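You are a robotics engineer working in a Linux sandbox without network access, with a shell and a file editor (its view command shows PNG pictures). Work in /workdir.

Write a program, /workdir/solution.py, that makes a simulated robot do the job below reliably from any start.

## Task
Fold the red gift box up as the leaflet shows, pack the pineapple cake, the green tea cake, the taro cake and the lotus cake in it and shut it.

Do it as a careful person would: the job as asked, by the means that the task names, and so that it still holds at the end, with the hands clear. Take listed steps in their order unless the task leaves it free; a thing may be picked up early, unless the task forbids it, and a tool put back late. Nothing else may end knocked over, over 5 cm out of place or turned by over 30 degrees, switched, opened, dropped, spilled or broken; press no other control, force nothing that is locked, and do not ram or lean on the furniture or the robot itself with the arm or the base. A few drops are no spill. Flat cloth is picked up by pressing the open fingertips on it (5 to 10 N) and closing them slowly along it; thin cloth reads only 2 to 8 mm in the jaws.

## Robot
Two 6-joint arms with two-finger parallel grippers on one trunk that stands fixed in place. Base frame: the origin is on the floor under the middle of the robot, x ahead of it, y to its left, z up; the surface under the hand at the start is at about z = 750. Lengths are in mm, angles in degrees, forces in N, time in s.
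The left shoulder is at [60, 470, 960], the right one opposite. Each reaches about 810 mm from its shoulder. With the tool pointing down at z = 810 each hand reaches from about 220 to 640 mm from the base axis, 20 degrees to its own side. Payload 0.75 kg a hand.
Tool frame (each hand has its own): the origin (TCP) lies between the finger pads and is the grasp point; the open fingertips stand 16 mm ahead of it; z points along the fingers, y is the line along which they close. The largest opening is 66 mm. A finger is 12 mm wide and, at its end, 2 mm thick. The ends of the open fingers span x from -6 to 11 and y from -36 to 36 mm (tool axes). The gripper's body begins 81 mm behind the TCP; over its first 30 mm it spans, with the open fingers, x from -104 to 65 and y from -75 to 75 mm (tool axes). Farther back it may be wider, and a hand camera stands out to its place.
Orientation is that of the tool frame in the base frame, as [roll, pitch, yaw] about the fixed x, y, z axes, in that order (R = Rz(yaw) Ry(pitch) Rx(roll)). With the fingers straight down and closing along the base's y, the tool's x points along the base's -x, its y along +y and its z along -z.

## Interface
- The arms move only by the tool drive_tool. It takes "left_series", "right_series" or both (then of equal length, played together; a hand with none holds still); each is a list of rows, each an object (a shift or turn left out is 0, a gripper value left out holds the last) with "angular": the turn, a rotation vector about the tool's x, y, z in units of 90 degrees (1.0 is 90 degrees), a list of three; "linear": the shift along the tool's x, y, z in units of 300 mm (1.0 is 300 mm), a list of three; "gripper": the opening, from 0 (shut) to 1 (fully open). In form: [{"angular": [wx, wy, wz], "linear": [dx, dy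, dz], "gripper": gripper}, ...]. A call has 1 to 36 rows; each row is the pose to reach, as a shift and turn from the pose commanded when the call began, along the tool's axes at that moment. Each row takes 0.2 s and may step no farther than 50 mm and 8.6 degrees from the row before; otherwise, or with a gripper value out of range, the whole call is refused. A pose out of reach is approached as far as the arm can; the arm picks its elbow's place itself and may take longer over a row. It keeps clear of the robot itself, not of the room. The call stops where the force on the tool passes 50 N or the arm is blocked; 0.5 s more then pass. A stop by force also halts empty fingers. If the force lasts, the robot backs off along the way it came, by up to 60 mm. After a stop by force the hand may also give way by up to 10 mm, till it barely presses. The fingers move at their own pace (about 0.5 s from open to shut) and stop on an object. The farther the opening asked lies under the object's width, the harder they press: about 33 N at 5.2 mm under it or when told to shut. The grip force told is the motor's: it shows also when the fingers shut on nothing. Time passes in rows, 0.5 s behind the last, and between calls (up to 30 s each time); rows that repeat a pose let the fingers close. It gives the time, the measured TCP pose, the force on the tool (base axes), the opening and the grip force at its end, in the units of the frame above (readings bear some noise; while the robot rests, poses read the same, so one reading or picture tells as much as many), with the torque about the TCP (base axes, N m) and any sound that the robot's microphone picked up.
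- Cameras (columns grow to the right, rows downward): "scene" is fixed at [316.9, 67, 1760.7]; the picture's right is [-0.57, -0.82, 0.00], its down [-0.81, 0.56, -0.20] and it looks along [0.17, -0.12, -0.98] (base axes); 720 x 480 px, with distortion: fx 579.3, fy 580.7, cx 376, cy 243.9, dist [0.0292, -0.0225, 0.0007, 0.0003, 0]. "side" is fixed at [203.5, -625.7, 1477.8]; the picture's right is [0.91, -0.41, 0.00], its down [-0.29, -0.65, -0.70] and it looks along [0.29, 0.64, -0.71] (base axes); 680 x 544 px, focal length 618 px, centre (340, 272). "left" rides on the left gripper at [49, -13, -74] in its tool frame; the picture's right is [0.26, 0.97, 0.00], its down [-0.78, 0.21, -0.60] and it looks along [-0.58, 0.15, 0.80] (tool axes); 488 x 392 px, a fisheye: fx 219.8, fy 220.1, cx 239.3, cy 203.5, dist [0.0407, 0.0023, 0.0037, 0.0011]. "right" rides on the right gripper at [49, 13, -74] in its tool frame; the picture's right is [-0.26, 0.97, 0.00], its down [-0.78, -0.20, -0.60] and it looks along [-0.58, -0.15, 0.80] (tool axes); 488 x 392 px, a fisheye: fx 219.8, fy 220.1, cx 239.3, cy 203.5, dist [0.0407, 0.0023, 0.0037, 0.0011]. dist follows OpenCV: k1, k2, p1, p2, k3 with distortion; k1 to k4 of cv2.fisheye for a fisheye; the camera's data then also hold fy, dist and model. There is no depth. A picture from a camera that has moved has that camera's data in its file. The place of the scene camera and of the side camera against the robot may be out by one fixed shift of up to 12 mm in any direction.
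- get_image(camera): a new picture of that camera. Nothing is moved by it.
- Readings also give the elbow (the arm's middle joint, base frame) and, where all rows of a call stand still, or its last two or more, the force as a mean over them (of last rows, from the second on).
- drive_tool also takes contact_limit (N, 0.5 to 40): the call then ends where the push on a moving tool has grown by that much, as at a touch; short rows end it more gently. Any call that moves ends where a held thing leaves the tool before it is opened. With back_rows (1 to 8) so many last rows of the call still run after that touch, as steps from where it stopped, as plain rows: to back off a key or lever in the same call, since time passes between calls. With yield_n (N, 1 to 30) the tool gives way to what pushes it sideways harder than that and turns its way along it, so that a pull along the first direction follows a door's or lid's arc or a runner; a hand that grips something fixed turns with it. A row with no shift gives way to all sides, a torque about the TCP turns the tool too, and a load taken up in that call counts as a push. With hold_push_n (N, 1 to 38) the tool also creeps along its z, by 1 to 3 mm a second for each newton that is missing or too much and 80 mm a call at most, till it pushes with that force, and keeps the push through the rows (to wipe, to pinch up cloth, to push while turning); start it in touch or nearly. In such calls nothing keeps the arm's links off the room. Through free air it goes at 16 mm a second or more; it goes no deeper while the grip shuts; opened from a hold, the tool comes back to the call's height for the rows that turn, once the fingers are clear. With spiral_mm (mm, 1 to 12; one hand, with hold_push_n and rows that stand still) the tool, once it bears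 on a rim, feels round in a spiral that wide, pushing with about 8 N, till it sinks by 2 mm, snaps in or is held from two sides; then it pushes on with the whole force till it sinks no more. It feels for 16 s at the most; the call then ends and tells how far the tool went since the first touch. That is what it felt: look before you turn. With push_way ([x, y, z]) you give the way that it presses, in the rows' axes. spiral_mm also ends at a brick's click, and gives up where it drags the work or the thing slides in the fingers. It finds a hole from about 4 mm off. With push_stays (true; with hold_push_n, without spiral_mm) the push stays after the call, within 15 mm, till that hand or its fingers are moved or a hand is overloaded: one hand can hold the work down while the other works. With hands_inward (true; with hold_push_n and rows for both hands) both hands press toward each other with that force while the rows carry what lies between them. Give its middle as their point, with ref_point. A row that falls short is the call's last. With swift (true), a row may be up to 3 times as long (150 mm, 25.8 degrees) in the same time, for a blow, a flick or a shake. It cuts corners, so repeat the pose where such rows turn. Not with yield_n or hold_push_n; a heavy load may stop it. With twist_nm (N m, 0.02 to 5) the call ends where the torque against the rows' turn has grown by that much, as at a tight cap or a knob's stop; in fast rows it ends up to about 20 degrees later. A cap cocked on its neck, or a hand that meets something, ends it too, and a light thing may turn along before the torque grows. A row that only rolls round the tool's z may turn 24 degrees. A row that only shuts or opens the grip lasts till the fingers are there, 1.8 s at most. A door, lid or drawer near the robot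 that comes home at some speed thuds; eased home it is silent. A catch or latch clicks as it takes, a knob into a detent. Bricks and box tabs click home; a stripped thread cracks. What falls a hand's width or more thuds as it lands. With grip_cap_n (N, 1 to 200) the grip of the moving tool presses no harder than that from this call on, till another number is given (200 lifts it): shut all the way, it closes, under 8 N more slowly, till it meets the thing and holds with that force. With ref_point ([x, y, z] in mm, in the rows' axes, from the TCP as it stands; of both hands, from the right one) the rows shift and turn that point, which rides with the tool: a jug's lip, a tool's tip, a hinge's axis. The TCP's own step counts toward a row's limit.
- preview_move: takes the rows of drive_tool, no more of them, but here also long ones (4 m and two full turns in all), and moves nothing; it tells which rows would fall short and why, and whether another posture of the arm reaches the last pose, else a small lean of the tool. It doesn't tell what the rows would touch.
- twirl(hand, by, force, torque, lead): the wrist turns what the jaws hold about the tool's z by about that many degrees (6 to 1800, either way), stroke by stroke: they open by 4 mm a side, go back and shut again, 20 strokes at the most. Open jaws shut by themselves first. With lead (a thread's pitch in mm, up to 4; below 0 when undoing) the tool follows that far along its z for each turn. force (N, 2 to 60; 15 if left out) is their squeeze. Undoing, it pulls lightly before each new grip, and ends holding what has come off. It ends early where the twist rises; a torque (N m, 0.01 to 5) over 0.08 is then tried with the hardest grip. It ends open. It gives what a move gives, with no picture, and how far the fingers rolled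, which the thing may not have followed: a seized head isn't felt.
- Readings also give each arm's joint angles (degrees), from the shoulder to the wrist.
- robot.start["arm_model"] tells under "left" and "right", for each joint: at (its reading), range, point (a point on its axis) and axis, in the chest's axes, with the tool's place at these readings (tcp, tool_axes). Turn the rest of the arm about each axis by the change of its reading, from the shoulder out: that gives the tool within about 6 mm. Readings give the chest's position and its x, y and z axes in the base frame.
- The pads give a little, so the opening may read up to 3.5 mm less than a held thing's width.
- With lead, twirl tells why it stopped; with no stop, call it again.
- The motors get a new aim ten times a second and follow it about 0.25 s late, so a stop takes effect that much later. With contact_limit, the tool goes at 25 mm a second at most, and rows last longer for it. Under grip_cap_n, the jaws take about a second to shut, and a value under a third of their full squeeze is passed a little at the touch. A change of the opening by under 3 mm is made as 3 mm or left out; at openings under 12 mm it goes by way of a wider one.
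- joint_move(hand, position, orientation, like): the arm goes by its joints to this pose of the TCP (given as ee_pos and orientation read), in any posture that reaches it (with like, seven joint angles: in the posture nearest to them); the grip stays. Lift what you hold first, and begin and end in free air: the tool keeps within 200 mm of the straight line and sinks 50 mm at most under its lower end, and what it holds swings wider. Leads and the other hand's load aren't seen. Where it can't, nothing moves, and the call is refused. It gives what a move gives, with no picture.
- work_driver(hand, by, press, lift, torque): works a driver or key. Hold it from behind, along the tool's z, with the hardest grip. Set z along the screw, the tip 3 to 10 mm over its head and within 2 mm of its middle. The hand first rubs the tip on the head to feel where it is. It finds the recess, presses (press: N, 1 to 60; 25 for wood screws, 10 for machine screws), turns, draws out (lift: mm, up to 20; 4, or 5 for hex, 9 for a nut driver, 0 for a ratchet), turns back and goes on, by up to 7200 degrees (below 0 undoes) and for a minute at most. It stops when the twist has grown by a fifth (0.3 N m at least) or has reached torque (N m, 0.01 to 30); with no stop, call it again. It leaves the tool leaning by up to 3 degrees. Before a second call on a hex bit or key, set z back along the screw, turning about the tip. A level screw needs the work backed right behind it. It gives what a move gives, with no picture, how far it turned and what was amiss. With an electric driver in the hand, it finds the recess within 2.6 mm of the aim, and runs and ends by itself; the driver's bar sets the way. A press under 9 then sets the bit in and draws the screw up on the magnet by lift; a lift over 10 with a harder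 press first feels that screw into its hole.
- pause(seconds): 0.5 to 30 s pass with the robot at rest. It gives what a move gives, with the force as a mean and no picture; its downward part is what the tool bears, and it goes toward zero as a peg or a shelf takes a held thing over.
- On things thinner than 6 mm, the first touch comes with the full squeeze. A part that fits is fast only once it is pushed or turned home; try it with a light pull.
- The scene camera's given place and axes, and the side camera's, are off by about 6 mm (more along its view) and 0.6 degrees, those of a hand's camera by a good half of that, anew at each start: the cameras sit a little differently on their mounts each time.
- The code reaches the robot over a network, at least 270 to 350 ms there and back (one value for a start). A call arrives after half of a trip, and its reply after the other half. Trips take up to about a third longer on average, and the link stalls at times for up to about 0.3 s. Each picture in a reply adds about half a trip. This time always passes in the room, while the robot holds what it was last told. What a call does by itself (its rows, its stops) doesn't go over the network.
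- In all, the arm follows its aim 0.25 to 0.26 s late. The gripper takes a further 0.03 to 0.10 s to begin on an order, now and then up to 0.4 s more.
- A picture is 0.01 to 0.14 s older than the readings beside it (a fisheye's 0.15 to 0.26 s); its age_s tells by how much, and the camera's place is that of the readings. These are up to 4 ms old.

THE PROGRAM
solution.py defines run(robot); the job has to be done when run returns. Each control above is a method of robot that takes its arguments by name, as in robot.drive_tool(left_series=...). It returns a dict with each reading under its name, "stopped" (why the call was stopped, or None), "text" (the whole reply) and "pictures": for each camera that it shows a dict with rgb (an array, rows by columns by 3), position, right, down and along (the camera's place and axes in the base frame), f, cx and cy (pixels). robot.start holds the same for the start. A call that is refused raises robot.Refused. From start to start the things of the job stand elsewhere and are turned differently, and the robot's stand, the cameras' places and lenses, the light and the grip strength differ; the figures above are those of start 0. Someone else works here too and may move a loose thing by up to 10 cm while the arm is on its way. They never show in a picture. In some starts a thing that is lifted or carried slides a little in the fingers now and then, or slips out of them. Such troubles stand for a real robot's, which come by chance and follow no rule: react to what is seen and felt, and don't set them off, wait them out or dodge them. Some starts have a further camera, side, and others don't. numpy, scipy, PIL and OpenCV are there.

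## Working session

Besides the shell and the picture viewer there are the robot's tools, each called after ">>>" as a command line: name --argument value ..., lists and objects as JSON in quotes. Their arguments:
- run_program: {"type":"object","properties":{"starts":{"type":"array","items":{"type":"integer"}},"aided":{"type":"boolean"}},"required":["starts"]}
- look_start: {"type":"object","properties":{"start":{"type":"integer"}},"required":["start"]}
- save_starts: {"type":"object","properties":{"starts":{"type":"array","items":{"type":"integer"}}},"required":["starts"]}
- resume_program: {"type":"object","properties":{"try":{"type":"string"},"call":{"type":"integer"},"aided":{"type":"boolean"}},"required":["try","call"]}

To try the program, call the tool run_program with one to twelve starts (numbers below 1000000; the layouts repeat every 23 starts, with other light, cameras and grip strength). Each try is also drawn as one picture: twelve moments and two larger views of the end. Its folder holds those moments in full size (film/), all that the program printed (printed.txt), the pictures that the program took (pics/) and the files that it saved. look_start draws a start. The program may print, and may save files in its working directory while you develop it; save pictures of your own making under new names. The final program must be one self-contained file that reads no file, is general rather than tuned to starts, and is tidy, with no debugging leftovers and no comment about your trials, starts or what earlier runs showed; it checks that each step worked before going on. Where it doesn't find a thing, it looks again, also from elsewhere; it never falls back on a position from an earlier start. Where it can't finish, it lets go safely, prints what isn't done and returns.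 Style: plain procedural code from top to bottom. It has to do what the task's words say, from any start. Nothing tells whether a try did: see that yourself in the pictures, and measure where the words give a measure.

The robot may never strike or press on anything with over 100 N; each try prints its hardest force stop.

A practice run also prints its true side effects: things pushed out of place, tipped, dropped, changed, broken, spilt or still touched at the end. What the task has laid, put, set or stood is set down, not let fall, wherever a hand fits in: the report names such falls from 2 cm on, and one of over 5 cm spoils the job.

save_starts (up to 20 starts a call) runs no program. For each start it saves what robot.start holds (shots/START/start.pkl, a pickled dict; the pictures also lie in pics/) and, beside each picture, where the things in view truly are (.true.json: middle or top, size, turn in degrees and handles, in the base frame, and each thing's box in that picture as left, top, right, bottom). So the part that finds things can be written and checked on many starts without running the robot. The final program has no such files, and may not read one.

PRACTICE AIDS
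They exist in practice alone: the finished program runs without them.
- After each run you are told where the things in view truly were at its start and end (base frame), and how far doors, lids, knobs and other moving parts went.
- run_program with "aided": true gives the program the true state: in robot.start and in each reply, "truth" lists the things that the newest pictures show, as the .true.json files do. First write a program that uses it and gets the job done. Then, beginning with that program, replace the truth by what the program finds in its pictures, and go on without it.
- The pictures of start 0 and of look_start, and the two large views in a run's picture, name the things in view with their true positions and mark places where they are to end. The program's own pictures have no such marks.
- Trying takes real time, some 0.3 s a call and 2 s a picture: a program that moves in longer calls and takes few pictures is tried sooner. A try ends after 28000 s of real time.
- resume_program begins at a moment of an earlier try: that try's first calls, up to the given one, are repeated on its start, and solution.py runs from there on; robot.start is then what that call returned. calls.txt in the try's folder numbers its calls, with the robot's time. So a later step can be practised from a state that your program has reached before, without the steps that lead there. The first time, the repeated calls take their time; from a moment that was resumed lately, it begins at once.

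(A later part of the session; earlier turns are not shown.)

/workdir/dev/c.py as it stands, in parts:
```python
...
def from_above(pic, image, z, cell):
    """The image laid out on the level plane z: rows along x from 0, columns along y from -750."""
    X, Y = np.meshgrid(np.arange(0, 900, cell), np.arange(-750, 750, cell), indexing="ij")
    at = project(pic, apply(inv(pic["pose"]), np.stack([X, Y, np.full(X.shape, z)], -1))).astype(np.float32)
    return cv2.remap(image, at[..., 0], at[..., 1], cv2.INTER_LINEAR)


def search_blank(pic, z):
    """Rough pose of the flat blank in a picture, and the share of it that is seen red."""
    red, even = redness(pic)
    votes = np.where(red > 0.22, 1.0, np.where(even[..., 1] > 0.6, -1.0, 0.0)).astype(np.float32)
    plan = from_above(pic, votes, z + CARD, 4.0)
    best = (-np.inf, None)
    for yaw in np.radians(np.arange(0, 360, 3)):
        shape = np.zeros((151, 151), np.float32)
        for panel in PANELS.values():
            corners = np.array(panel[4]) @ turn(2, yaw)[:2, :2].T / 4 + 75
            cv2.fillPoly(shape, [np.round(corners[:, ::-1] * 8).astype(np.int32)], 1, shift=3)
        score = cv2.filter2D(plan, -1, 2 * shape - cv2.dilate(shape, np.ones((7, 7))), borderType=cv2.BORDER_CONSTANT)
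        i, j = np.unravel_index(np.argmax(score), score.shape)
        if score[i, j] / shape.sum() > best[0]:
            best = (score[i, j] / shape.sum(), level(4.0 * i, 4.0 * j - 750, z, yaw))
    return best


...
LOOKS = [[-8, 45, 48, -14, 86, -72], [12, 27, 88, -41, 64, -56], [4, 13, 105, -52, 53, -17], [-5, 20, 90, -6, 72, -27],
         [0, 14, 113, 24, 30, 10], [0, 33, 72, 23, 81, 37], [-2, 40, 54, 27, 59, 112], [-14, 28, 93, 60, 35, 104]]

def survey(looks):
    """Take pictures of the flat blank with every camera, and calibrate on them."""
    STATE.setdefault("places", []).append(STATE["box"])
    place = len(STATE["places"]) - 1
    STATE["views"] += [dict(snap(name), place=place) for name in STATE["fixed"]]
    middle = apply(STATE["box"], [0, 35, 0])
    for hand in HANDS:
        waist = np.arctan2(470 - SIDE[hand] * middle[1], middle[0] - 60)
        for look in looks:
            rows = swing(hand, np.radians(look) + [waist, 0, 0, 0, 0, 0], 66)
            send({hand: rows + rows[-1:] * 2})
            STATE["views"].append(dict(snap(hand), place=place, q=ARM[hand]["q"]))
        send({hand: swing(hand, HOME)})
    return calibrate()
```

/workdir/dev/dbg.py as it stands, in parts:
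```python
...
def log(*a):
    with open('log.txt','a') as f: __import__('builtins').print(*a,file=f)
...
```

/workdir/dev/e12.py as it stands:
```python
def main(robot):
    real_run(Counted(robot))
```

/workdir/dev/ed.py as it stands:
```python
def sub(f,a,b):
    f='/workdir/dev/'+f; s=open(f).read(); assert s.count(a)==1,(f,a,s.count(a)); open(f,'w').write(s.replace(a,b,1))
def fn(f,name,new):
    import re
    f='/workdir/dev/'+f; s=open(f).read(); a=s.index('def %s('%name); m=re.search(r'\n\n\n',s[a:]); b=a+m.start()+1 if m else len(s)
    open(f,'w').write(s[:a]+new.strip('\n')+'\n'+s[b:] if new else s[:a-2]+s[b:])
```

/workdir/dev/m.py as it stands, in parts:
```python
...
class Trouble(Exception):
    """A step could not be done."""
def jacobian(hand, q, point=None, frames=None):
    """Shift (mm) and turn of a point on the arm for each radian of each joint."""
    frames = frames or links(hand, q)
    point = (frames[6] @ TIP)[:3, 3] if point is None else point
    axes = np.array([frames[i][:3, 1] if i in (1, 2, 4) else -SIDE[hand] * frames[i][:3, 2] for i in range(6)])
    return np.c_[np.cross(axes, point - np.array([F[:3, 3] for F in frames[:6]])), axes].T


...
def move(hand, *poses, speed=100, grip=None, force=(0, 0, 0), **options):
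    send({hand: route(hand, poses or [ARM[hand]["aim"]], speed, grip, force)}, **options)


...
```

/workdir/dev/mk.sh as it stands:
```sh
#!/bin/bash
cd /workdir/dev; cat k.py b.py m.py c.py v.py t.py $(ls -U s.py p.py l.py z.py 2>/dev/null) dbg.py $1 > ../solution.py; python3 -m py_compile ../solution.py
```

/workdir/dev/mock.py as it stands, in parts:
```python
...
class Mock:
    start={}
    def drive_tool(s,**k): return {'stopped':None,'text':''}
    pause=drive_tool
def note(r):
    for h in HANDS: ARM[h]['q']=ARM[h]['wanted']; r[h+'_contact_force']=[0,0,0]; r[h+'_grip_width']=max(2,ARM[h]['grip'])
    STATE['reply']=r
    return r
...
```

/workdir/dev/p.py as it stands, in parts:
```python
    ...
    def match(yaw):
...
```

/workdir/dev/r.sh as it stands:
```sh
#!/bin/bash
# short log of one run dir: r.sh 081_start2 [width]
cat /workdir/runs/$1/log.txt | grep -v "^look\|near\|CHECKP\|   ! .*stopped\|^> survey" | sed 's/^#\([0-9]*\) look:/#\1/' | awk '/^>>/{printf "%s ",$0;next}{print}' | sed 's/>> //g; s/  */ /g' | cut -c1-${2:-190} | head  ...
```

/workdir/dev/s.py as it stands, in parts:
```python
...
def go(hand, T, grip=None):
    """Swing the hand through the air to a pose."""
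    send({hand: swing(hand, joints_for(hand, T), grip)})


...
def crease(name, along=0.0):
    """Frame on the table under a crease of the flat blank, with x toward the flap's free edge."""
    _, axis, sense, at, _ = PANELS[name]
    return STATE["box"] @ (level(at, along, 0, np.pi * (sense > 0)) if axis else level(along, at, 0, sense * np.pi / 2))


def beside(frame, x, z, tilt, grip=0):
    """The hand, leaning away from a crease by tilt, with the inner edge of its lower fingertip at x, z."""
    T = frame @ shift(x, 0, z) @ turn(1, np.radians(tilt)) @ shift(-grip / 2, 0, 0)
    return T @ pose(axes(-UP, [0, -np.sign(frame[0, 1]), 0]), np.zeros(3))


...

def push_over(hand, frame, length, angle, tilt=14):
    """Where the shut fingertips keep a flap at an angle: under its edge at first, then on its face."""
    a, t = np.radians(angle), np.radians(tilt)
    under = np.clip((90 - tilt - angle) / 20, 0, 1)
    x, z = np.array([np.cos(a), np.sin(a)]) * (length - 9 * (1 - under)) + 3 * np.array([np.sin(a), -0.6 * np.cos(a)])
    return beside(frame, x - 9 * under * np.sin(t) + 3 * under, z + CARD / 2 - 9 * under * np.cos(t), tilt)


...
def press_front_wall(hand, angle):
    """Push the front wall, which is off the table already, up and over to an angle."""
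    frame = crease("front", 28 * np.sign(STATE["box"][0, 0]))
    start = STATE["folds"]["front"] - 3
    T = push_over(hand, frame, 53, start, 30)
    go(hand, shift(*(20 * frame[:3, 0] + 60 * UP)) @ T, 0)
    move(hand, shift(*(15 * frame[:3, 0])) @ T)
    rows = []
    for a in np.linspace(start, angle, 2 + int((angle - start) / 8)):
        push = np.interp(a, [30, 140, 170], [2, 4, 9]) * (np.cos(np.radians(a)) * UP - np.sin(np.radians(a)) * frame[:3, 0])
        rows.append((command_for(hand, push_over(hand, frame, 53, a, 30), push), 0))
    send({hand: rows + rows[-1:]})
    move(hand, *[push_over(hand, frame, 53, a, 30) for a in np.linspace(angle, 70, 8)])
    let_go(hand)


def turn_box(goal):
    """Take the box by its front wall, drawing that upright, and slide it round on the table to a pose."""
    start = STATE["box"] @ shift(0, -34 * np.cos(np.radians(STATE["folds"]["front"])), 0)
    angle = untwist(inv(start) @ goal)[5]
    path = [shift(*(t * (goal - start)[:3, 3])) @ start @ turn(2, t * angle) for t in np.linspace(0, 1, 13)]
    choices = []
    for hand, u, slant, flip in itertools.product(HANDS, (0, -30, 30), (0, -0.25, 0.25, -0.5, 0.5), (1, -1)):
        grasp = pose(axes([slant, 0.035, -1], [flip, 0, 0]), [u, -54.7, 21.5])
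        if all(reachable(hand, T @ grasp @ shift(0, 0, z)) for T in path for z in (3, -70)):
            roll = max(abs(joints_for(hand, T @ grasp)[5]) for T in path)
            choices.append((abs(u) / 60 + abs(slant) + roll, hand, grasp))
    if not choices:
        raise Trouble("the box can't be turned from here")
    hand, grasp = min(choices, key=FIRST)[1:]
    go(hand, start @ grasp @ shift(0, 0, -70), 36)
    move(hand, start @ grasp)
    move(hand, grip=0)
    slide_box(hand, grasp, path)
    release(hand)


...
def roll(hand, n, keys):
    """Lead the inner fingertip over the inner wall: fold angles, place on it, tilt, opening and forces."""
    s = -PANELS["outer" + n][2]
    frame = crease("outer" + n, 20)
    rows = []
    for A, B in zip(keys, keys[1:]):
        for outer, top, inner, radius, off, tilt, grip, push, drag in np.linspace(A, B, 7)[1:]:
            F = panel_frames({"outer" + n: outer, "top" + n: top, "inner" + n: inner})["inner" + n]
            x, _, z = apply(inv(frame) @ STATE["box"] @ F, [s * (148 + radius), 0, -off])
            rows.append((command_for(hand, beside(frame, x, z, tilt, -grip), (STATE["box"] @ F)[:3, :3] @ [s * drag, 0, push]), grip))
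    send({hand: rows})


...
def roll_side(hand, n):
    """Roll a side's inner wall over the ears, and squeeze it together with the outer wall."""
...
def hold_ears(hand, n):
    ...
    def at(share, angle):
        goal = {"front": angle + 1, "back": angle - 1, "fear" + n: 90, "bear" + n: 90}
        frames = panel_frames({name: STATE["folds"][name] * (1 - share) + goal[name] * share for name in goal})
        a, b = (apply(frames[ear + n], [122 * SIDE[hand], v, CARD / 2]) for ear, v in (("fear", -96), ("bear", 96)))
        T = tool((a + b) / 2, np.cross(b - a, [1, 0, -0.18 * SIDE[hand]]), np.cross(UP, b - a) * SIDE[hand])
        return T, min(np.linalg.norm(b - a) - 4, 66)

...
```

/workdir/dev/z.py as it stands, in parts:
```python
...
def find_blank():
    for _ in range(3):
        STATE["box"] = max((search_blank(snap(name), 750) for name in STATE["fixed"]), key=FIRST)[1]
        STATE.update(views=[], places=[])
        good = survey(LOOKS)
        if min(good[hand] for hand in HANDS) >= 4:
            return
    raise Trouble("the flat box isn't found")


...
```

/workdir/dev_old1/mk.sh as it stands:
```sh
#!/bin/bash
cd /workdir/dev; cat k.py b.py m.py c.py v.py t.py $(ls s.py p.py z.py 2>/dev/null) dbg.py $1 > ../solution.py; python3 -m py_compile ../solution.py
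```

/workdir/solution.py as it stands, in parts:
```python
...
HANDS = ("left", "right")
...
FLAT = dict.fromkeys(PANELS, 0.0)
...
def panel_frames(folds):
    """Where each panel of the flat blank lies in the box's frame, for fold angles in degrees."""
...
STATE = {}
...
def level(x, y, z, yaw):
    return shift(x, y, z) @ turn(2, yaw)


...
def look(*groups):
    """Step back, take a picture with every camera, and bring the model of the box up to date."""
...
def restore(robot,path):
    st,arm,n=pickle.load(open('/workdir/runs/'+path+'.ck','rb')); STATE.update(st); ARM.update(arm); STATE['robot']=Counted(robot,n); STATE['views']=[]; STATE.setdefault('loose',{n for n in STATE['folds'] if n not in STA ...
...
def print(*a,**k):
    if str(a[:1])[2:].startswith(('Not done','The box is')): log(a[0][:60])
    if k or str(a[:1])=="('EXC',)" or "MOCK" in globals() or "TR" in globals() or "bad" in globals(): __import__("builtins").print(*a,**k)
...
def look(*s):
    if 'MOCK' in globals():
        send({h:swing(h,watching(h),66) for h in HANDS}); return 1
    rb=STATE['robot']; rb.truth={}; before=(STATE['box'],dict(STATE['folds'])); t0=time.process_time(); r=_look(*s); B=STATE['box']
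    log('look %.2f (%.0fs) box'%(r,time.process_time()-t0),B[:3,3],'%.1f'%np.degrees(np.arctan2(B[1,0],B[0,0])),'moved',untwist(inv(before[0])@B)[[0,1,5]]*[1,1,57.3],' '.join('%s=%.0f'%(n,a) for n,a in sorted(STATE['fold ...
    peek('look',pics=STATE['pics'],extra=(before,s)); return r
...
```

```bash
cd /workdir/dev; python3 - <<'E'
from ed import *
sub('s.py','panel_frames({"outer" + n: outer,','panel_frames({**FLAT, "outer" + n: outer,')
sub('s.py','frames = panel_frames({name: STATE["folds"][name] * (1 - share) + goal[name] * share for name in goal})','frames = panel_frames({name: now + share * (goal.get(name, now) - now) for name, now in STATE["folds"].items()})')
E
cat > e24.py <<'E'
def main(robot):
    restore(robot,'081_start16/109'); STATE['robot']=robot; F=STATE['folds']; F.update(FLAT)
    _n=note
    def step(f,*a,**k):
        STATE['folds'].update(k); STATE['heard']=[]
        try: f(*a)
        except Trouble as e: print('TROUBLE',f.__name__,e,[x.name for x in traceback.extract_tb(e.__traceback__)][1:])
        look()
    step(work_front,'right',1); step(work_front,'right',1,front=25)
    step(work_back,'left',1,front=80); step(work_back,'left',1,lid=27)
    step(face_box,back=79,lid=-45,**{e:-33 for e in('fear+','fear-','bear+','bear-')})
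    for h,n in zip(HANDS,'+-'): step(work_ears,h,['fear'+n,'bear'+n])
    for h,n in zip(HANDS,'+-'):
        step(work_side,h,n); step(work_side,h,n,**{'inner'+n:14}); step(work_side,h,n,**{'inner'+n:42,'outer'+n:46})
        step(work_side,h,n,**{'inner'+n:65,'outer'+n:46,'top'+n:35})
    step(press_tops)
    step(bring,'left',level(430,25,STATE['box'][2,3],np.pi/2))
    step(work_wing,'left','wing+'); step(work_wing,'right','wing-'); step(work_tuck); step(work_lid)
E
sed -i "s/max(2,ARM\[h\]\['grip'\])/max(8,ARM[h]['grip'])/" mock.py
cat > lint.py <<'E'
import ast,builtins,sys,symtable
src=open(sys.argv[1] if sys.argv[1:] else '/workdir/solution.py').read().split('# ---- debug helpers')[0]
top=symtable.symtable(src,'s','exec'); defined={s.get_name() for s in top.get_symbols() if s.is_assigned() or s.is_imported() or s.is_namespace()}; used=set()
def walk(t):
    for s in t.get_symbols():
        if s.is_referenced() and (s.is_global() or t is top): used.add(s.get_name())
    for c in t.get_children(): walk(c)
walk(top)
print('undefined',used-defined-set(dir(builtins)),'unused',defined-used-{'run'})
for f in ast.parse(src).body:
    if isinstance(f,ast.FunctionDef):
        st={n.id for n in ast.walk(f) if isinstance(n,ast.Name) and isinstance(n.ctx,ast.Store)}|{a.arg for n in ast.walk(f) if isinstance(n,ast.arguments) for a in n.args}
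        ld={n.id for n in ast.walk(f) if isinstance(n,ast.Name) and isinstance(n.ctx,ast.Load)}
        if st-ld-{'_'}: print(f.name,'unused',st-ld-{'_'})
        if st&defined: print(f.name,'shadows',st&defined)
E
./mk.sh e24.py; python3 lint.py; timeout 560 python3 mock.py 2>&1 | cut -c1-220 | tail -30
```

```text
undefined set() unused set()
unit shadows {'v'}
shift shadows {'y', 'z', 'x'}
twist shadows {'v'}
links shadows {'s'}
solve_joints shadows {'s'}
project shadows {'x', 'b', 'z', 'y', 'a'}
mirrored shadows {'v', 'u'}
make_panels shadows {'v', 'outline', 'u', 's', 'a', 'name'}
panel_frames shadows {'name'}
make_rims shadows {'panel', 'a', 'name', 'b'}
silhouette shadows {'name', 'z'}
find_edges shadows {'b', 'a'}
jacobian shadows {'axes'}
send shadows {'v'}
route shadows {'v'}
begin shadows {'name'}
snap shadows {'name'}
level shadows {'y', 'z', 'x'}
from_above shadows {'z'}
search_blank shadows {'panel', 'z', 'votes'}
fit_view shadows {'v'}
calibrate shadows {'name', 'v', 'x'}
survey shadows {'look', 'name'}
overlap shadows {'name'}
fit_edges shadows {'panel', 'name', 'x'}
climb shadows {'y', 'x'}
fit_box shadows {'name'}
axes shadows {'y', 'z', 'x'}
tool shadows {'z', 'x'}
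look shadows {'name'}
find_table shadows {'z'}
drag_blank shadows {'v', 'u'}
hold shadows {'v', 'u'}
crease shadows {'name'}
beside shadows {'z', 'x'}
pry shadows {'a', 'z', 's', 'x'}
push_over unused {'hand'}
push_over shadows {'a', 'z', 'x'}
pinching shadows {'name', 'z', 'x'}
press_back_wall shadows {'a'}
press_front_wall shadows {'a'}
turn_box shadows {'roll', 'z', 'u'}
fold_ear shadows {'name', 's'}
roll shadows {'z', 'x', 's'}
raise_side shadows {'name'}
roll_side shadows {'name'}
tip_side shadows {'a'}
way_round shadows {'y'}
hold_ears shadows {'b', 'a', 'name', 'v'}
fit_face shadows {'b', 'a'}
tint shadows {'b', 'a'}
check_cake shadows {'name'}
confirm_cake shadows {'name'}
spot_cakes shadows {'name'}
find_cakes shadows {'name'}
choose_grasp unused {'size'}
choose_grasp shadows {'z'}
pick shadows {'name'}
park shadows {'y', 'name', 'x'}
pack shadows {'name', 'v', 'u'}
lid_frame shadows {'panel'}
astride shadows {'a', 'v', 's', 'u'}
fold_wing shadows {'a', 'name', 'x'}
work_wing shadows {'a', 'name'}
work_tuck shadows {'b', 'a'}
work_lid shadows {'z'}
find_blank shadows {'name'}
clear_bench shadows {'name', 'x'}
work_front shadows {'s'}
work_back shadows {'s'}
raise_walls shadows {'s'}
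work_ears shadows {'name'}
fold_ears shadows {'name'}
work_side shadows {'name'}
fold_side shadows {'name'}
pack_cakes shadows {'name', 'v', 'u'}
fold_flaps shadows {'name'}
  WARN ['main:1817', 'step:1813', 'work_back:1562', 'press_back_wall:947'] {'hands': (9, 'fing-1', 'bar', '24/24')}
Traceback (most recent call last):
  File "/workdir/dev/mock.py", line 40, in <module>
    try: main(Mock()); print('mock ok')
         ~~~~^^^^^^^^
  File "<string>", line 1818, in main
  File "<string>", line 1813, in step
  File "<string>", line 1591, in face_box
  File "<string>", line 1788, in attempt
AttributeError: 'Mock' object has no attribute 'n'
```

```bash
cd /workdir/dev; sed -i "s/if st&defined: print(f.name,'shadows',st&defined)/if st\&{g.name for g in ast.parse(src).body if isinstance(g,ast.FunctionDef)}: print(f.name,'shadows')/" lint.py; sed -i "s/^    start={}/    start={}; n=0; Refused=KeyError/" mock.py; python3 - <<'E'
from ed import *
s=open('s.py').read().replace('push_over(hand, frame, 53, ','push_over(frame, ').replace('def push_over(hand, frame, length, angle, tilt=14):','def push_over(frame, angle, length=53, tilt=30):').replace('push_over(frame, start, 30)','push_over(frame, start)').replace('push_over(frame, a, 30)','push_over(frame, a)')
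s=s.replace('            roll = max(abs(joints_for','            wrist = max(abs(joints_for').replace('abs(slant) + roll, hand','abs(slant) + wrist, hand'); open('s.py','w').write(s)
sub('m.py','''    axes = np.array([frames''','''    lines = np.array([frames''')
sub('m.py','np.cross(axes, point - np.array([F[:3, 3] for F in frames[:6]])), axes].T','np.cross(lines, point - np.array([F[:3, 3] for F in frames[:6]])), lines].T')
sub('c.py','    votes = np.where','    card = np.where'); sub('c.py','from_above(pic, votes,','from_above(pic, card,')
sub('c.py','def survey(looks):','def survey():'); sub('c.py','for look in looks:','for posture in LOOKS:'); sub('c.py','np.radians(look)','np.radians(posture)'); sub('z.py','survey(LOOKS)','survey()')
E
./mk.sh e24.py; python3 lint.py; timeout 560 python3 mock.py 2>&1 | cut -c1-220 | tail -20
```

```text
undefined set() unused set()
choose_grasp unused {'size'}
  WARN ['main:1821', 'step:1813', 'work_side:1623', 'raise_side:1032', 'roll:1023'] {'table right': (21, 'bar', '5/36')}
  WARN ['main:1821', 'step:1813', 'work_side:1627', 'roll_side:1042', 'roll:1023'] {'hands': (8, 'bar', 'bar', '36/36')}
  WARN ['main:1821', 'step:1813', 'work_side:1627', 'roll_side:1044'] {'hands': (8, 'bar', 'bar', '2/2')}
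  WARN ['main:1821', 'step:1813', 'work_side:1628', 'step_back:879', 'let_go:874'] {'hands': (7, 'bar', 'bar', '3/9')}
  WARN ['main:1821', 'step:1813', 'work_side:1629', 'latch_side:1108', 'tip_side:1055'] {'box right': (4, 'fish', 'lid', '2/2')}
  WARN ['main:1821', 'step:1813', 'work_side:1629', 'latch_side:1114', 'press_fold:1099', 'slide_box:1071'] {'box right': (1, 'bar', 'lid', '13/17')}
  WARN ['main:1821', 'step:1813', 'work_side:1629', 'latch_side:1116', 'hold:870'] {'hands': (9, 'bar', 'bar', '10/10')}
  WARN ['main:1821', 'step:1813', 'work_side:1629', 'latch_side:1117', 'release:1163'] {'hands': (9, 'bar', 'bar', '2/2')}
  WARN ['main:1821', 'step:1813', 'work_side:1629', 'latch_side:1118', 'step_back:879', 'let_go:874'] {'hands': (9, 'bar', 'bar', '8/8')}
  WARN ['main:1822', 'step:1813', 'work_side:1627', 'roll_side:1042', 'roll:1023'] {'hands': (8, 'bar', 'bar', '36/36')}
  WARN ['main:1822', 'step:1813', 'work_side:1627', 'roll_side:1044'] {'hands': (8, 'bar', 'bar', '2/2')}
  WARN ['main:1822', 'step:1813', 'work_side:1628', 'step_back:879', 'let_go:874'] {'hands': (8, 'bar', 'bar', '3/8')}
  WARN ['main:1822', 'step:1813', 'work_side:1629', 'latch_side:1108', 'tip_side:1055'] {'box right': (4, 'fish', 'lid', '2/2')}
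  WARN ['main:1822', 'step:1813', 'work_side:1629', 'latch_side:1114', 'press_fold:1099', 'slide_box:1071'] {'box right': (1, 'bar', 'lid', '13/17')}
  WARN ['main:1822', 'step:1813', 'work_side:1629', 'latch_side:1116', 'hold:870'] {'hands': (9, 'bar', 'bar', '10/10')}
  WARN ['main:1822', 'step:1813', 'work_side:1629', 'latch_side:1117', 'release:1163'] {'hands': (9, 'bar', 'bar', '2/2')}
  WARN ['main:1822', 'step:1813', 'work_side:1629', 'latch_side:1118', 'step_back:879', 'let_go:874'] {'hands': (9, 'bar', 'bar', '8/8')}
  WARN ['main:1825', 'step:1813', 'work_wing:1412', 'go:861'] {'plat right': (13, 'fing+1', 'plat', '9/17'), 'fing right': (9, 'fing-1', 'tuck', '13/17')}
  WARN ['main:1825', 'step:1813', 'work_wing:1412', 'go:861'] {'fing left': (7, 'fing+1', 'tuck', '11/15')}
mock ok
```

```bash
cd /workdir/dev; ./mk.sh e12.py
```

```text
(no output)
```

>>> run_program --starts '[16,2,12,1]' --aided true

```text
start 16: the program ran to its end; ended at 1097 s after 551 calls; force stops 0; side effects: none; picture: runs/086_start16/film.png
truly, at the start (base frame, mm): red gift box middle [389.0, 74.0, 755.0], turned -69.0 degrees; pineapple cake middle [522.0, 362.0, 764.0], turned -121.0 degrees; red gift box inside top [393.0, 75.0, 756.0], turned -69.0 degrees; green tea cake middle [572.0, 295.0, 764.0], turned 176.0 degrees; taro cake middle [611.0, -94.0, 764.0], turned 42.0 degrees; lotus cake middle [655.0, -180.0, 764.0], turned 140.0 degrees; red gift box left back ear middle [424.0, 204.0, 755.0], turned to 0.0 degrees (shut 90.0, open 0.0); red gift box left inner wall middle [326.0, 236.0, 755.0], turned to 0.0 degrees (shut 90.0, open 0.0); red gift box left wall top middle [337.0, 209.0, 755.0], turned to 0.0 degrees (shut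 90.0, open 0.0); red gift box left outer wall middle [347.0, 181.0, 755.0], turned to -0.0 degrees (shut 90.0, open 0.0); red gift box left lid wing middle [504.0, 221.0, 755.0], turned to 0.0 degrees (shut 90.0, open 0.0); red gift box left front ear middle [276.0, 146.0, 755.0], turned to -0.0 degrees (shut 90.0, open 0.0); red gift box back wall middle [464.0, 103.0, 755.0], turned to -0.0 degrees (shut 90.0, open 0.0); red gift box lid middle [538.0, 131.0, 755.0], turned to -0.0 degrees (shut 90.0, open 0.0); red gift box front wall middle [314.0, 45.0, 755.0], turned to 0.0 degrees (shut 90.0, open 0.0); red gift box tuck flap middle [608.0, 159.0, 755.0], turned to -0.0 degrees (shut 90.0, open 0.0)
truly, at the end (base frame, mm): red gift box middle [383.0, -57.0, 755.0], turned 90.0 degrees; pineapple cake middle [522.0, 362.0, 764.0], turned -121.0 degrees; red gift box inside top [379.0, -57.0, 756.0], turned 90.0 degrees; green tea cake middle [341.0, 404.0, 764.0], turned 176.0 degrees; taro cake middle [393.0, -339.0, 764.0], turned 42.0 degrees; lotus cake middle [655.0, -180.0, 764.0], turned 140.0 degrees; red gift box left inner wall middle [384.0, -231.0, 756.0], turned to 0.3 degrees (shut 90.0, open 0.0); red gift box left wall top middle [384.0, -202.0, 756.0], turned to 0.4 degrees (shut 90.0, open 0.0); red gift box left lid wing middle [267.0, -154.0, 829.0], turned to 1.3 degrees (shut 90.0, open 0.0); red gift box left front ear middle [424.0, -146.0, 786.0], turned to 79.0 degrees (shut 90.0, open 0.0); red gift box left back ear middle [345.0, -145.0, 786.0], turned to 82.3 degrees (shut 90.0, open 0.0); red gift box left outer wall middle [384.0, -172.0, 755.0], turned to 0.6 degrees (shut 90.0, open 0.0); red gift box right inner wall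 middle [382.0, 78.0, 806.0], turned to 25.4 degrees (shut 90.0, open 0.0); red gift box right wall top middle [382.0, 82.0, 777.0], turned to 54.7 degrees (shut 90.0, open 0.0); red gift box lid middle [267.0, -58.0, 828.0], turned to -49.8 degrees (shut 90.0, open 0.0)
truly, parts that move: red gift box left back ear turns from 90 (shut) to 0 (open) degrees: 0 at the start, -33.5 to 161.7 on the way, 82.3 at the end; red gift box left inner wall turns from 90 (shut) to 0 (open) degrees: 0 at the start, 0 to 3.6 on the way, 0.3 at the end; red gift box left wall top turns from 90 (shut) to 0 (open) degrees: 0 at the start, 0 to 4.6 on the way, 0.4 at the end; red gift box left outer wall turns from 90 (shut) to 0 (open) degrees: -0 at the start, -0 to 15.1 on the way, 0.6 at the end; red gift box left lid wing turns from 90 (shut) to 0 (open) degrees: 0 at the start, 0 to 8 on the way, 1.3 at the end; red gift box left front ear turns from 90 (shut) to 0 (open) degrees: -0 at the start, -62.9 to 155.1 on the way, 79 at the end; red gift box back wall turns from 90 (shut) to 0 (open) degrees: -0 at the start, -0 to 159.8 on the way, 74.3 at the end; red gift box lid turns from 90 (shut) to 0 (open) degrees: -0 at the start, -100.3 to 34.8 on the way, -49.8 at the end

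start 2: the program ran to its end; ended at 1110 s after 545 calls; force stops 0; side effects: none; picture: runs/086_start2/film.png
truly, at the start (base frame, mm): red gift box middle [396.0, 18.0, 743.0], turned -35.0 degrees; pineapple cake middle [324.0, 535.0, 752.0], turned -56.0 degrees; red gift box inside top [398.0, 21.0, 744.0], turned -35.0 degrees; green tea cake middle [367.0, 406.0, 752.0], turned -96.0 degrees; taro cake middle [414.0, -206.0, 752.0], turned 29.0 degrees; lotus cake middle [595.0, -188.0, 752.0], turned 42.0 degrees; red gift box left lid wing middle [411.0, 205.0, 743.0], turned to 0.0 degrees (shut 90.0, open 0.0); red gift box left back ear middle [353.0, 145.0, 743.0], turned to 0.0 degrees (shut 90.0, open 0.0); red gift box front wall middle [349.0, -47.0, 743.0], turned to 0.0 degrees (shut 90.0, open 0.0); red gift box right front ear middle [438.0, -109.0, 743.0], turned to -0.0 degrees (shut 90.0, open 0.0); red gift box left wall top middle [278.0, 102.0, 743.0], turned to 0.0 degrees (shut 90.0, open 0.0); red gift box left inner wall middle [254.0, 119.0, 743.0], turned to 0.0 degrees (shut 90.0, open 0.0); red gift box left outer wall middle [302.0, 85.0, 743.0], turned to -0.0 degrees (shut 90.0, open 0.0); red gift box left front ear middle [262.0, 16.0, 743.0], turned to -0.0 degrees (shut 90.0, open 0.0); red gift box lid middle [488.0, 148.0, 743.0], turned to -0.0 degrees (shut 90.0, open 0.0); red gift box back wall middle [443.0, 84.0, 743.0], turned to -0.0 degrees (shut 90.0, open 0.0)
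truly, at the end (base frame, mm): red gift box left wall top middle [404.0, -65.0, 795.0], turned to 93.7 degrees (shut 90.0, open 0.0); red gift box right wall top middle [402.0, 106.0, 795.0], turned to 92.5 degrees (shut 90.0, open 0.0); red gift box left outer wall middle [405.0, -68.0, 769.0], turned to 89.5 degrees (shut 90.0, open 0.0); red gift box left lid wing middle [404.0, -57.0, 774.0], turned to 88.8 degrees (shut 90.0, open 0.0); red gift box left inner wall middle [404.0, -61.0, 769.0], turned to 85.6 degrees (shut 90.0, open 0.0); red gift box right outer wall middle [402.0, 109.0, 769.0], turned to 89.5 degrees (shut 90.0, open 0.0); red gift box right lid wing middle [402.0, 98.0, 774.0], turned to 88.8 degrees (shut 90.0, open 0.0); red gift box right inner wall middle [402.0, 102.0, 769.0], turned to 86.7 degrees (shut 90.0, open 0.0); red gift box lid middle [403.0, 20.0, 793.0], turned to 91.5 degrees (shut 90.0, open 0.0); red gift box back wall middle [350.0, 20.0, 769.0], turned to 91.0 degrees (shut 90.0, open 0.0); red gift box front wall middle [458.0, 21.0, 769.0], turned to 89.4 degrees (shut 90.0, open 0.0); leaflet middle [741.0, 151.0, 874.0], turned -80.0 degrees
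truly, parts that move: red gift box left lid wing turns from 90 (shut) to 0 (open) degrees: 0 at the start, -1.2 to 97.2 on the way, 88.8 at the end; red gift box left back ear turns from 90 (shut) to 0 (open) degrees: 0 at the start, -34.6 to 160.8 on the way, 89.5 at the end; red gift box front wall turns from 90 (shut) to 0 (open) degrees: 0 at the start, 0 to 151 on the way, 89.4 at the end; red gift box right front ear turns from 90 (shut) to 0 (open) degrees: -0 at the start, -38.9 to 155.8 on the way, 89.4 at the end; red gift box left wall top turns from 90 (shut) to 0 (open) degrees: 0 at the start, 0 to 98.1 on the way, 93.7 at the end; red gift box left inner wall turns from 90 (shut) to 0 (open) degrees: 0 at the start, 0 to 111.3 on the way, 85.6 at the end; red gift box left outer wall turns from 90 (shut) to 0 (open) degrees: -0 at the start, -0 to 90.5 on the way, 89.5 at the end; red gift box left front ear turns from 90 (shut) to 0 (open) degrees: -0 at the start, -38.9 to 156.7 on the way, 89.5 at the end

start 12: the program ran to its end; ended at 906 s after 450 calls; force stops 0; side effects: none; picture: runs/086_start12/film.png
truly, at the start (base frame, mm): red gift box middle [402.0, 71.0, 747.0], turned -165.0 degrees; pineapple cake middle [416.0, 259.0, 757.0], turned -19.0 degrees; red gift box inside top [403.0, 67.0, 749.0], turned -165.0 degrees; green tea cake middle [322.0, 255.0, 757.0], turned -136.0 degrees; taro cake middle [494.0, -397.0, 757.0], turned 37.0 degrees; lotus cake middle [283.0, -105.0, 757.0], turned 113.0 degrees; red gift box front wall middle [381.0, 149.0, 747.0], turned to 0.0 degrees (shut 90.0, open 0.0); red gift box right back ear middle [318.0, -34.0, 747.0], turned to 0.0 degrees (shut 90.0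, open 0.0); red gift box right lid wing middle [351.0, -109.0, 747.0], turned to 0.0 degrees (shut 90.0, open 0.0); red gift box left front ear middle [485.0, 176.0, 747.0], turned to -0.0 degrees (shut 90.0, open 0.0); red gift box right front ear middle [276.0, 119.0, 747.0], turned to -0.0 degrees (shut 90.0, open 0.0); red gift box right wall top middle [262.0, 33.0, 747.0], turned to 0.0 degrees (shut 90.0, open 0.0); red gift box right inner wall middle [234.0, 25.0, 747.0], turned to 0.0 degrees (shut 90.0, open 0.0); red gift box right outer wall middle [291.0, 41.0, 747.0], turned to -0.0 degrees (shut 90.0, open 0.0); red gift box left outer wall middle [513.0, 102.0, 747.0], turned to -0.0 degrees (shut 90.0, open 0.0); red gift box back wall middle [423.0, -7.0, 747.0], turned to -0.0 degrees (shut 90.0, open 0.0)
truly, at the end (base frame, mm): red gift box middle [404.0, -3.0, 747.0], turned 91.0 degrees; pineapple cake middle [460.0, 334.0, 757.0], turned -20.0 degrees; red gift box inside top [400.0, -3.0, 749.0], turned 91.0 degrees; green tea cake middle [336.0, 335.0, 757.0], turned -136.0 degrees; taro cake middle [494.0, -397.0, 757.0], turned 37.0 degrees; lotus cake middle [338.0, -337.0, 757.0], turned 113.0 degrees; red gift box right inner wall middle [401.0, 133.0, 789.0], turned to 92.2 degrees (shut 90.0, open 0.0); red gift box left inner wall middle [406.0, -178.0, 747.0], turned to -0.0 degrees (shut 90.0, open 0.0); red gift box right wall top middle [401.0, 139.0, 764.0], turned to 1.5 degrees (shut 90.0, open 0.0); red gift box left wall top middle [406.0, -148.0, 747.0], turned to 0.0 degrees (shut 90.0, open 0.0); red gift box left lid wing middle [287.0, -101.0, 822.0], turned to -0.7 degrees (shut 90.0, open 0.0); red gift box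 right lid wing middle [285.0, 91.0, 822.0], turned to 1.2 degrees (shut 90.0, open 0.0); red gift box left front ear middle [443.0, -92.0, 777.0], turned to 78.7 degrees (shut 90.0, open 0.0); red gift box left outer wall middle [405.0, -118.0, 747.0], turned to 0.1 degrees (shut 90.0, open 0.0); red gift box right outer wall middle [402.0, 110.0, 755.0], turned to 17.2 degrees (shut 90.0, open 0.0); red gift box left back ear middle [366.0, -92.0, 778.0], turned to 83.2 degrees (shut 90.0, open 0.0)
truly, parts that move: red gift box front wall turns from 90 (shut) to 0 (open) degrees: 0 at the start, 0 to 150.6 on the way, 76 at the end; red gift box right back ear turns from 90 (shut) to 0 (open) degrees: 0 at the start, -38.8 to 165.5 on the way, 85 at the end; red gift box right lid wing turns from 90 (shut) to 0 (open) degrees: 0 at the start, 0 to 1.3 on the way, 1.2 at the end; red gift box left front ear turns from 90 (shut) to 0 (open) degrees: -0 at the start, -37.3 to 154.4 on the way, 78.7 at the end; red gift box right front ear turns from 90 (shut) to 0 (open) degrees: -0 at the start, -37.3 to 153.2 on the way, 78.1 at the end; red gift box right wall top turns from 90 (shut) to 0 (open) degrees: 0 at the start, -0.6 to 10.4 on the way, 1.5 at the end; red gift box right inner wall turns from 90 (shut) to 0 (open) degrees: 0 at the start, 0 to 154.8 on the way, 92.2 at the end; red gift box right outer wall turns from 90 (shut) to 0 (open) degrees: -0 at the start, -0 to 50.7 on the way, 17.2 at the end

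start 1: the program ran to its end; ended at 1478 s after 752 calls; force stops 0; side effects: none; picture: runs/086_start1/film.png
truly, at the start (base frame, mm): red gift box middle [420.0, 152.0, 755.0], turned -68.0 degrees; pineapple cake middle [378.0, 407.0, 765.0], turned 60.0 degrees; red gift box inside top [423.0, 154.0, 757.0], turned -68.0 degrees; green tea cake middle [504.0, 407.0, 765.0], turned 59.0 degrees; taro cake middle [389.0, -126.0, 765.0], turned 23.0 degrees; lotus cake middle [570.0, -81.0, 765.0], turned 90.0 degrees; red gift box left inner wall middle [356.0, 314.0, 755.0], turned to 0.0 degrees (shut 90.0, open 0.0); red gift box left wall top middle [367.0, 287.0, 755.0], turned to 0.0 degrees (shut 90.0, open 0.0); red gift box right front ear middle [386.0, 22.0, 755.0], turned to -0.0 degrees (shut 90.0, open 0.0); red gift box left outer wall middle [378.0, 259.0, 755.0], turned to -0.0 degrees (shut 90.0, open 0.0); red gift box left front ear middle [306.0, 224.0, 755.0], turned to -0.0 degrees (shut 90.0, open 0.0); red gift box front wall middle [345.0, 123.0, 755.0], turned to 0.0 degrees (shut 90.0, open 0.0); red gift box left back ear middle [454.0, 282.0, 755.0], turned to 0.0 degrees (shut 90.0, open 0.0); red gift box right outer wall middle [462.0, 45.0, 755.0], turned to -0.0 degrees (shut 90.0, open 0.0); red gift box right wall top middle [473.0, 17.0, 755.0], turned to 0.0 degrees (shut 90.0, open 0.0); red gift box right inner wall middle [484.0, -10.0, 755.0], turned to 0.0 degrees (shut 90.0, open 0.0)
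truly, at the end (base frame, mm): red gift box right wall top middle [414.0, 107.0, 808.0], turned to 91.2 degrees (shut 90.0, open 0.0); red gift box left wall top middle [413.0, -63.0, 808.0], turned to 92.2 degrees (shut 90.0, open 0.0); red gift box right outer wall middle [414.0, 111.0, 782.0], turned to 89.5 degrees (shut 90.0, open 0.0); red gift box right lid wing middle [414.0, 100.0, 787.0], turned to 88.8 degrees (shut 90.0, open 0.0); red gift box left outer wall middle [413.0, -66.0, 782.0], turned to 89.5 degrees (shut 90.0, open 0.0); red gift box right inner wall middle [414.0, 104.0, 782.0], turned to 88.0 degrees (shut 90.0, open 0.0); red gift box left lid wing middle [413.0, -55.0, 787.0], turned to 88.8 degrees (shut 90.0, open 0.0); red gift box left inner wall middle [413.0, -59.0, 782.0], turned to 87.0 degrees (shut 90.0, open 0.0); red gift box lid middle [413.0, 22.0, 806.0], turned to 91.5 degrees (shut 90.0, open 0.0); red gift box back wall middle [360.0, 22.0, 782.0], turned to 91.0 degrees (shut 90.0, open 0.0); red gift box tuck flap middle [465.0, 22.0, 781.0], turned to 88.0 degrees (shut 90.0, open 0.0); red gift box front wall middle [468.0, 22.0, 782.0], turned to 89.4 degrees (shut 90.0, open 0.0)
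truly, parts that move: red gift box left inner wall turns from 90 (shut) to 0 (open) degrees: 0 at the start, 0 to 112.6 on the way, 87 at the end; red gift box left wall top turns from 90 (shut) to 0 (open) degrees: 0 at the start, 0 to 98 on the way, 92.2 at the end; red gift box right front ear turns from 90 (shut) to 0 (open) degrees: -0 at the start, -36.2 to 156.1 on the way, 89.5 at the end; red gift box left outer wall turns from 90 (shut) to 0 (open) degrees: -0 at the start, -0 to 90.5 on the way, 89.5 at the end; red gift box left front ear turns from 90 (shut) to 0 (open) degrees: -0 at the start, -36.2 to 153.5 on the way, 89.5 at the end; red gift box front wall turns from 90 (shut) to 0 (open) degrees: 0 at the start, 0 to 150 on the way, 89.4 at the end; red gift box left back ear turns from 90 (shut) to 0 (open) degrees: 0 at the start, -35 to 160.9 on the way, 89.5 at the end; red gift box right outer wall turns from 90 (shut) to 0 (open) degrees: -0 at the start, -0 to 90.6 on the way, 89.5 at the end
```

```bash
cd /workdir/dev; cat > sd.py <<'E'
import sys,re
# side steps: truth vs estimate
for run in sys.argv[1:]:
    print('==',run); T={}; on=False
    for l in open('/workdir/runs/%s/log.txt'%run):
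        if l.startswith('>>'): on='work_side' in l; n=l.split()[-1]; on and print(l.split()[1],n,end=' ')
        if l.startswith('#'): T.update(re.findall(r'(\S+)=(-?\d+)',l))
        if not on: continue
        if 'click' in l and '!' in l: print('CLICK',l.split()[1],end=' ')
        if l.startswith('TROUBLE'): print('T:',l[8:50].strip(),end=' ')
        if l.startswith('look'): E=dict(re.findall(r'(\S+)=(-?\d+)',l)); q=l.split()[1]
        if re.match(r'#\d+ look',l): print(l.split()[0],'true',*[T.get(k+n,0) for k in('outer','top','inner')],'est',*[E.get(k+n,0) for k in('outer','top','inner')],q,l.split('|')[1].strip())
E
python3 sd.py 086_start{16,12,1,2}
```

```text
== 086_start16
217 + #9 true 0 0 36 est 0 0 37 0.86 box 401 -3 755 90 t0
233 + #10 true 36 0 42 est 36 0 45 0.85 box 401 -4 755 90 t0
245 + T: the side wall isn't in the fingers ['work_ #12 true 65 1 64 est 37 0 66 0.84 box 402 -60 755 91 t0
285 + T: the side wall isn't in the fingers ['work_ #15 true 41 1 68 est 43 0 69 0.84 box 405 -13 755 93 t0
310 + T: the side wall isn't in the fingers ['work_ #17 true 36 1 68 est 36 0 71 0.84 box 400 -100 755 89 t0
348 + T: the side wall isn't in the fingers ['work_ #20 true 45 -6 70 est 45 0 66 0.85 box 407 9 755 94 t0
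391 + #22 true 45 54 26 est 29 35 45 0.84 box 389 -55 755 91 t0
473 + T: the side wall isn't in the fingers ['work_ #25 true 31 54 40 est 34 35 59 0.85 box 408 14 755 94 t0
513 + T: the side wall isn't in the fingers ['work_ #28 true 17 55 25 est 22 35 47 0.85 box 383 -57 755 90 t0
T: a side wall doesn't click in ['fold_side:1 == 086_start12
272 + #12 true 0 0 25 est 0 0 24 0.83 box 403 -4 747 91 t0
288 + #13 true 46 0 27 est 45 0 29 0.83 box 403 -4 747 91 t0
300 + T: the side wall isn't in the fingers ['work_ #15 true 18 0 27 est 20 0 29 0.83 box 404 -4 747 91 t0
326 + #16 true 47 0 27 est 46 0 32 0.83 box 404 -4 747 91 t0
339 + T: the side wall isn't in the fingers ['work_ #18 true 19 0 27 est 21 0 30 0.83 box 404 -4 747 91 t0
363 + #19 true 46 0 27 est 46 0 32 0.83 box 404 -4 747 91 t0
376 + T: the side wall isn't in the fingers ['work_ #21 true 26 1 90 est 24 0 92 0.82 box 404 -4 747 91 t0
400 + #22 true 37 1 90 est 37 0 93 0.82 box 404 -4 747 91 t0
413 + T: the side wall isn't in the fingers ['work_ #24 true 22 2 92 est 16 0 95 0.82 box 404 -3 747 91 t0
T: a side wall doesn't click in ['fold_side:1 == 086_start1
393 + #14 true 0 0 36 est 0 0 38 0.87 box 403 0 755 90 t0
409 + #15 true 38 0 41 est 38 0 44 0.87 box 403 0 755 90 t0
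421 + CLICK 450 #16 true 90 91 88 est 90 90 83 0.86 box 399 1 755 90 t0
470 - #17 true 0 0 18 est 0 0 19 0.86 box 399 3 755 90 t0
485 - #18 true 45 15 20 est 47 0 34 0.84 box 399 6 755 90 t0
497 - CLICK 511 #19 true 90 86 93 est 90 90 84 0.83 box 400 6 755 91 t0
== 086_start2
223 + #10 true 0 4 13 est 5 0 19 0.86 box 397 0 743 90 t0
240 + #11 true 49 8 14 est 51 0 23 0.84 box 398 1 743 90 t0
252 + CLICK 263 #12 true 90 80 99 est 91 90 84 0.83 box 398 1 743 90 t0
276 - #13 true 0 4 13 est 4 0 20 0.84 box 398 4 743 90 t0
292 - #14 true 45 20 15 est 47 0 34 0.83 box 398 6 743 90 t0
304 - CLICK 318 #15 true 90 81 98 est 90 90 84 0.82 box 400 6 743 91 t0
```

```bash
cd /workdir/dev; grep "^#14 " ../runs/086_start12/log.txt;  grep "^#11 \|^#14 " ../runs/086_start16/log.txt; python3 -c "
import cv2,numpy as np
cv2.imwrite('/workdir/v/m.png',np.vstack([cv2.imread('/workdir/runs/086_start12/pk14.png')[:,:1456],cv2.imread('/workdir/runs/086_start16/pk11.png')[:,:1456]]))"
```

```text
#14 trouble: back=89 bear+=90 fear+=74 fear-=82 outer+=18 | box 404 -4 747 91 t0
#11 trouble: bear+=88 bear-=104 fear+=87 fear-=101 inner+=109 outer+=65 top+=11 | box 402 -19 755 92 t0
#14 trouble: back=92 bear+=89 bear-=66 fear+=103 fear-=64 front=89 inner+=116 outer+=76 top+=4 | box 399 9 755 94 t0
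```

View /workdir/v/m.png

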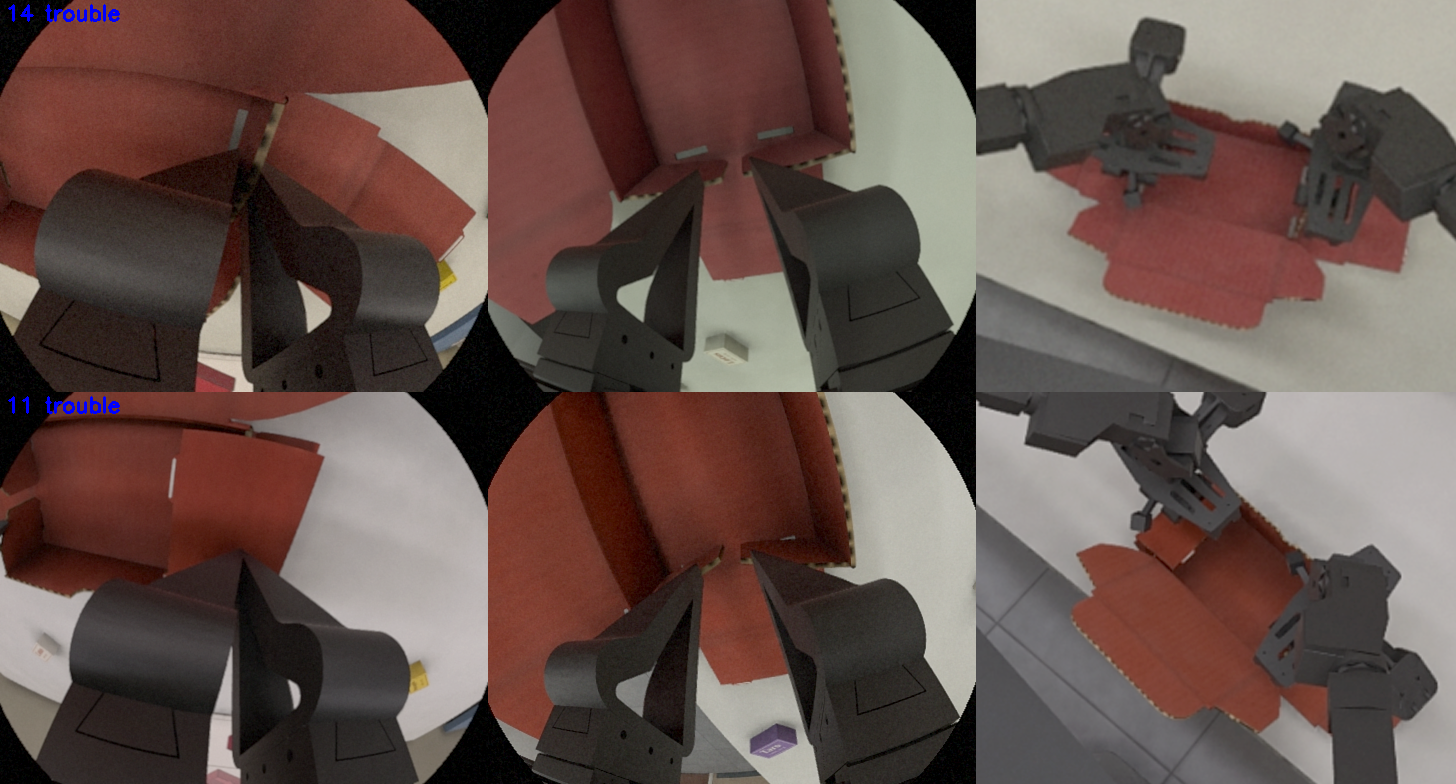

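```bash
cd /workdir/dev; python3 - <<'E'
from ed import *
fn('s.py','roll_side','''def roll_side(hand, n):
    """One finger rolls a side's inner wall over the ears while the other scoops its outer wall upright; then they squeeze."""
    outer = STATE["folds"]["outer" + n]
    go(hand, beside(crease("outer" + n, 20), 135, 80, 45), 44)
    roll(hand, n, [[outer, 0, 90 - outer, 45, 65, 45, 44, 0, 0], [outer, 0, 90 - outer, 20, 35, 45, 44, 0, 0],
                   [outer, 0, 90 - outer, 20, 2, 45, 44, 0, 0], [75, 5, 55, 12, 2, 45, 44, 2, 0], [88, 12, 62, 22, 2, 45, 44, 2, 1],
                   [90, 15, 80, 32, 2, 30, 42, 2, 1], [90, 20, 110, 40, 1, 10, 40, 2, 0], [90, 40, 120, 40, 0, 5, 24, 2, 2],
                   [90, 55, 120, 40, 0, 0, 12, 0, 2]])
    move(hand, grip=0)
    if not 6 < STATE["reply"][hand + "_grip_width"] < 24:
        raise Trouble("the side wall isn't in the fingers")
    STATE["folds"].update({name + n: 90 for name in ("outer", "top", "inner", "fear", "bear")})
''')
E
./mk.sh e24.py; timeout 560 python3 mock.py 2>&1 | grep -v "latch_side\|work_wing\|step_back" | sed "s/'main:[0-9]*', 'step:[0-9]*', //" | cut -c1-200 | tail; ./mk.sh e12.py; ./r.sh 086_start1 150 | sed '/raise_walls/,$d'; ./r.sh 086_start12 150 | sed '/raise_walls/,$d'
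```

```text
  WARN ['work_back:1563', 'press_back_wall:947'] {'hands': (9, 'fing-1', 'bar', '24/24')}
>> 0 turn_box
  WARN ['work_side:1624', 'raise_side:1032', 'roll:1023'] {'table left': (21, 'bar', '5/36')}
  WARN ['work_side:1624', 'raise_side:1032', 'roll:1023'] {'table right': (21, 'bar', '5/36')}
  WARN ['work_side:1628', 'roll_side:1041', 'roll:1023'] {'hands': (8, 'bar', 'bar', '48/48')}
  WARN ['work_side:1628', 'roll_side:1045'] {'hands': (8, 'bar', 'bar', '2/2')}
  WARN ['work_side:1628', 'roll_side:1041', 'roll:1023'] {'hands': (8, 'bar', 'bar', '48/48')}
  WARN ['work_side:1628', 'roll_side:1045'] {'hands': (8, 'bar', 'bar', '2/2')}
mock ok
2 find_blank 44 clear_bench found (4s, 8 pics) p[381. 404.] err [ 3. -3.1] 1 g[502. 407.] err [-2.3 -0.2] -1 t[ 392. -126.] err [ 2.7 -0.2] 0 l[572. -
54 park pineapple TROUBLE the pineapple cake isn't in the fingers ['park:1334', 'pick:1322']
#0 trouble: | box 420 152 755 -68 t0
found (1s, 8 pics) p[322. 380.] err [ 3.6 -2. ] 1 
81 park pineapple 96 park taro 112 park green tea 127 park lotus TROUBLE the lotus cake doesn't stay in its place ['park:1334', 'pick:1313']
#1 trouble: | box 420 152 755 -68 t0
found (1s, 8 pics) l[572. -81.] err [ 1.5 -0. ] 1 
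162 park lotus TROUBLE the lotus cake doesn't stay in its place ['park:1334', 'pick:1313']
#2 trouble: | box 420 152 755 -68 t0
found (1s, 8 pics) l[572. -81.] err [ 1.5 -0. ] 1 
197 park lotus TROUBLE the lotus cake doesn't stay in its place ['park:1334', 'pick:1313']
#3 trouble: | box 420 152 755 -68 t0
found (1s, 8 pics) l[572. -81.] err [ 1.5 -0. ] 1 
230 park lotus 254 place_blank #4 | box 420 152 755 -68 t0
261 drag_blank #5 | box 411 2 756 -14 t0
273 drag_blank #6 | box 405 -31 756 -1 t0
2 find_blank 44 clear_bench found (4s, 8 pics) p[416. 261.] err [0.2 1.8] 0 g[325. 254.] err [ 3.1 -0.9] 2 t[ 495. -395.] err [0.7 2.4] -1 l[ 284. -10
54 park lotus 70 park green tea 86 park pineapple 101 place_blank #0 | box 402 71 747 -165 t0
107 drag_blank #1 | box 400 67 747 -167 t0
118 push_blank #2 | box 389 67 747 -178 t0
129 push_blank #3 | box 386 37 747 -179 t0
```

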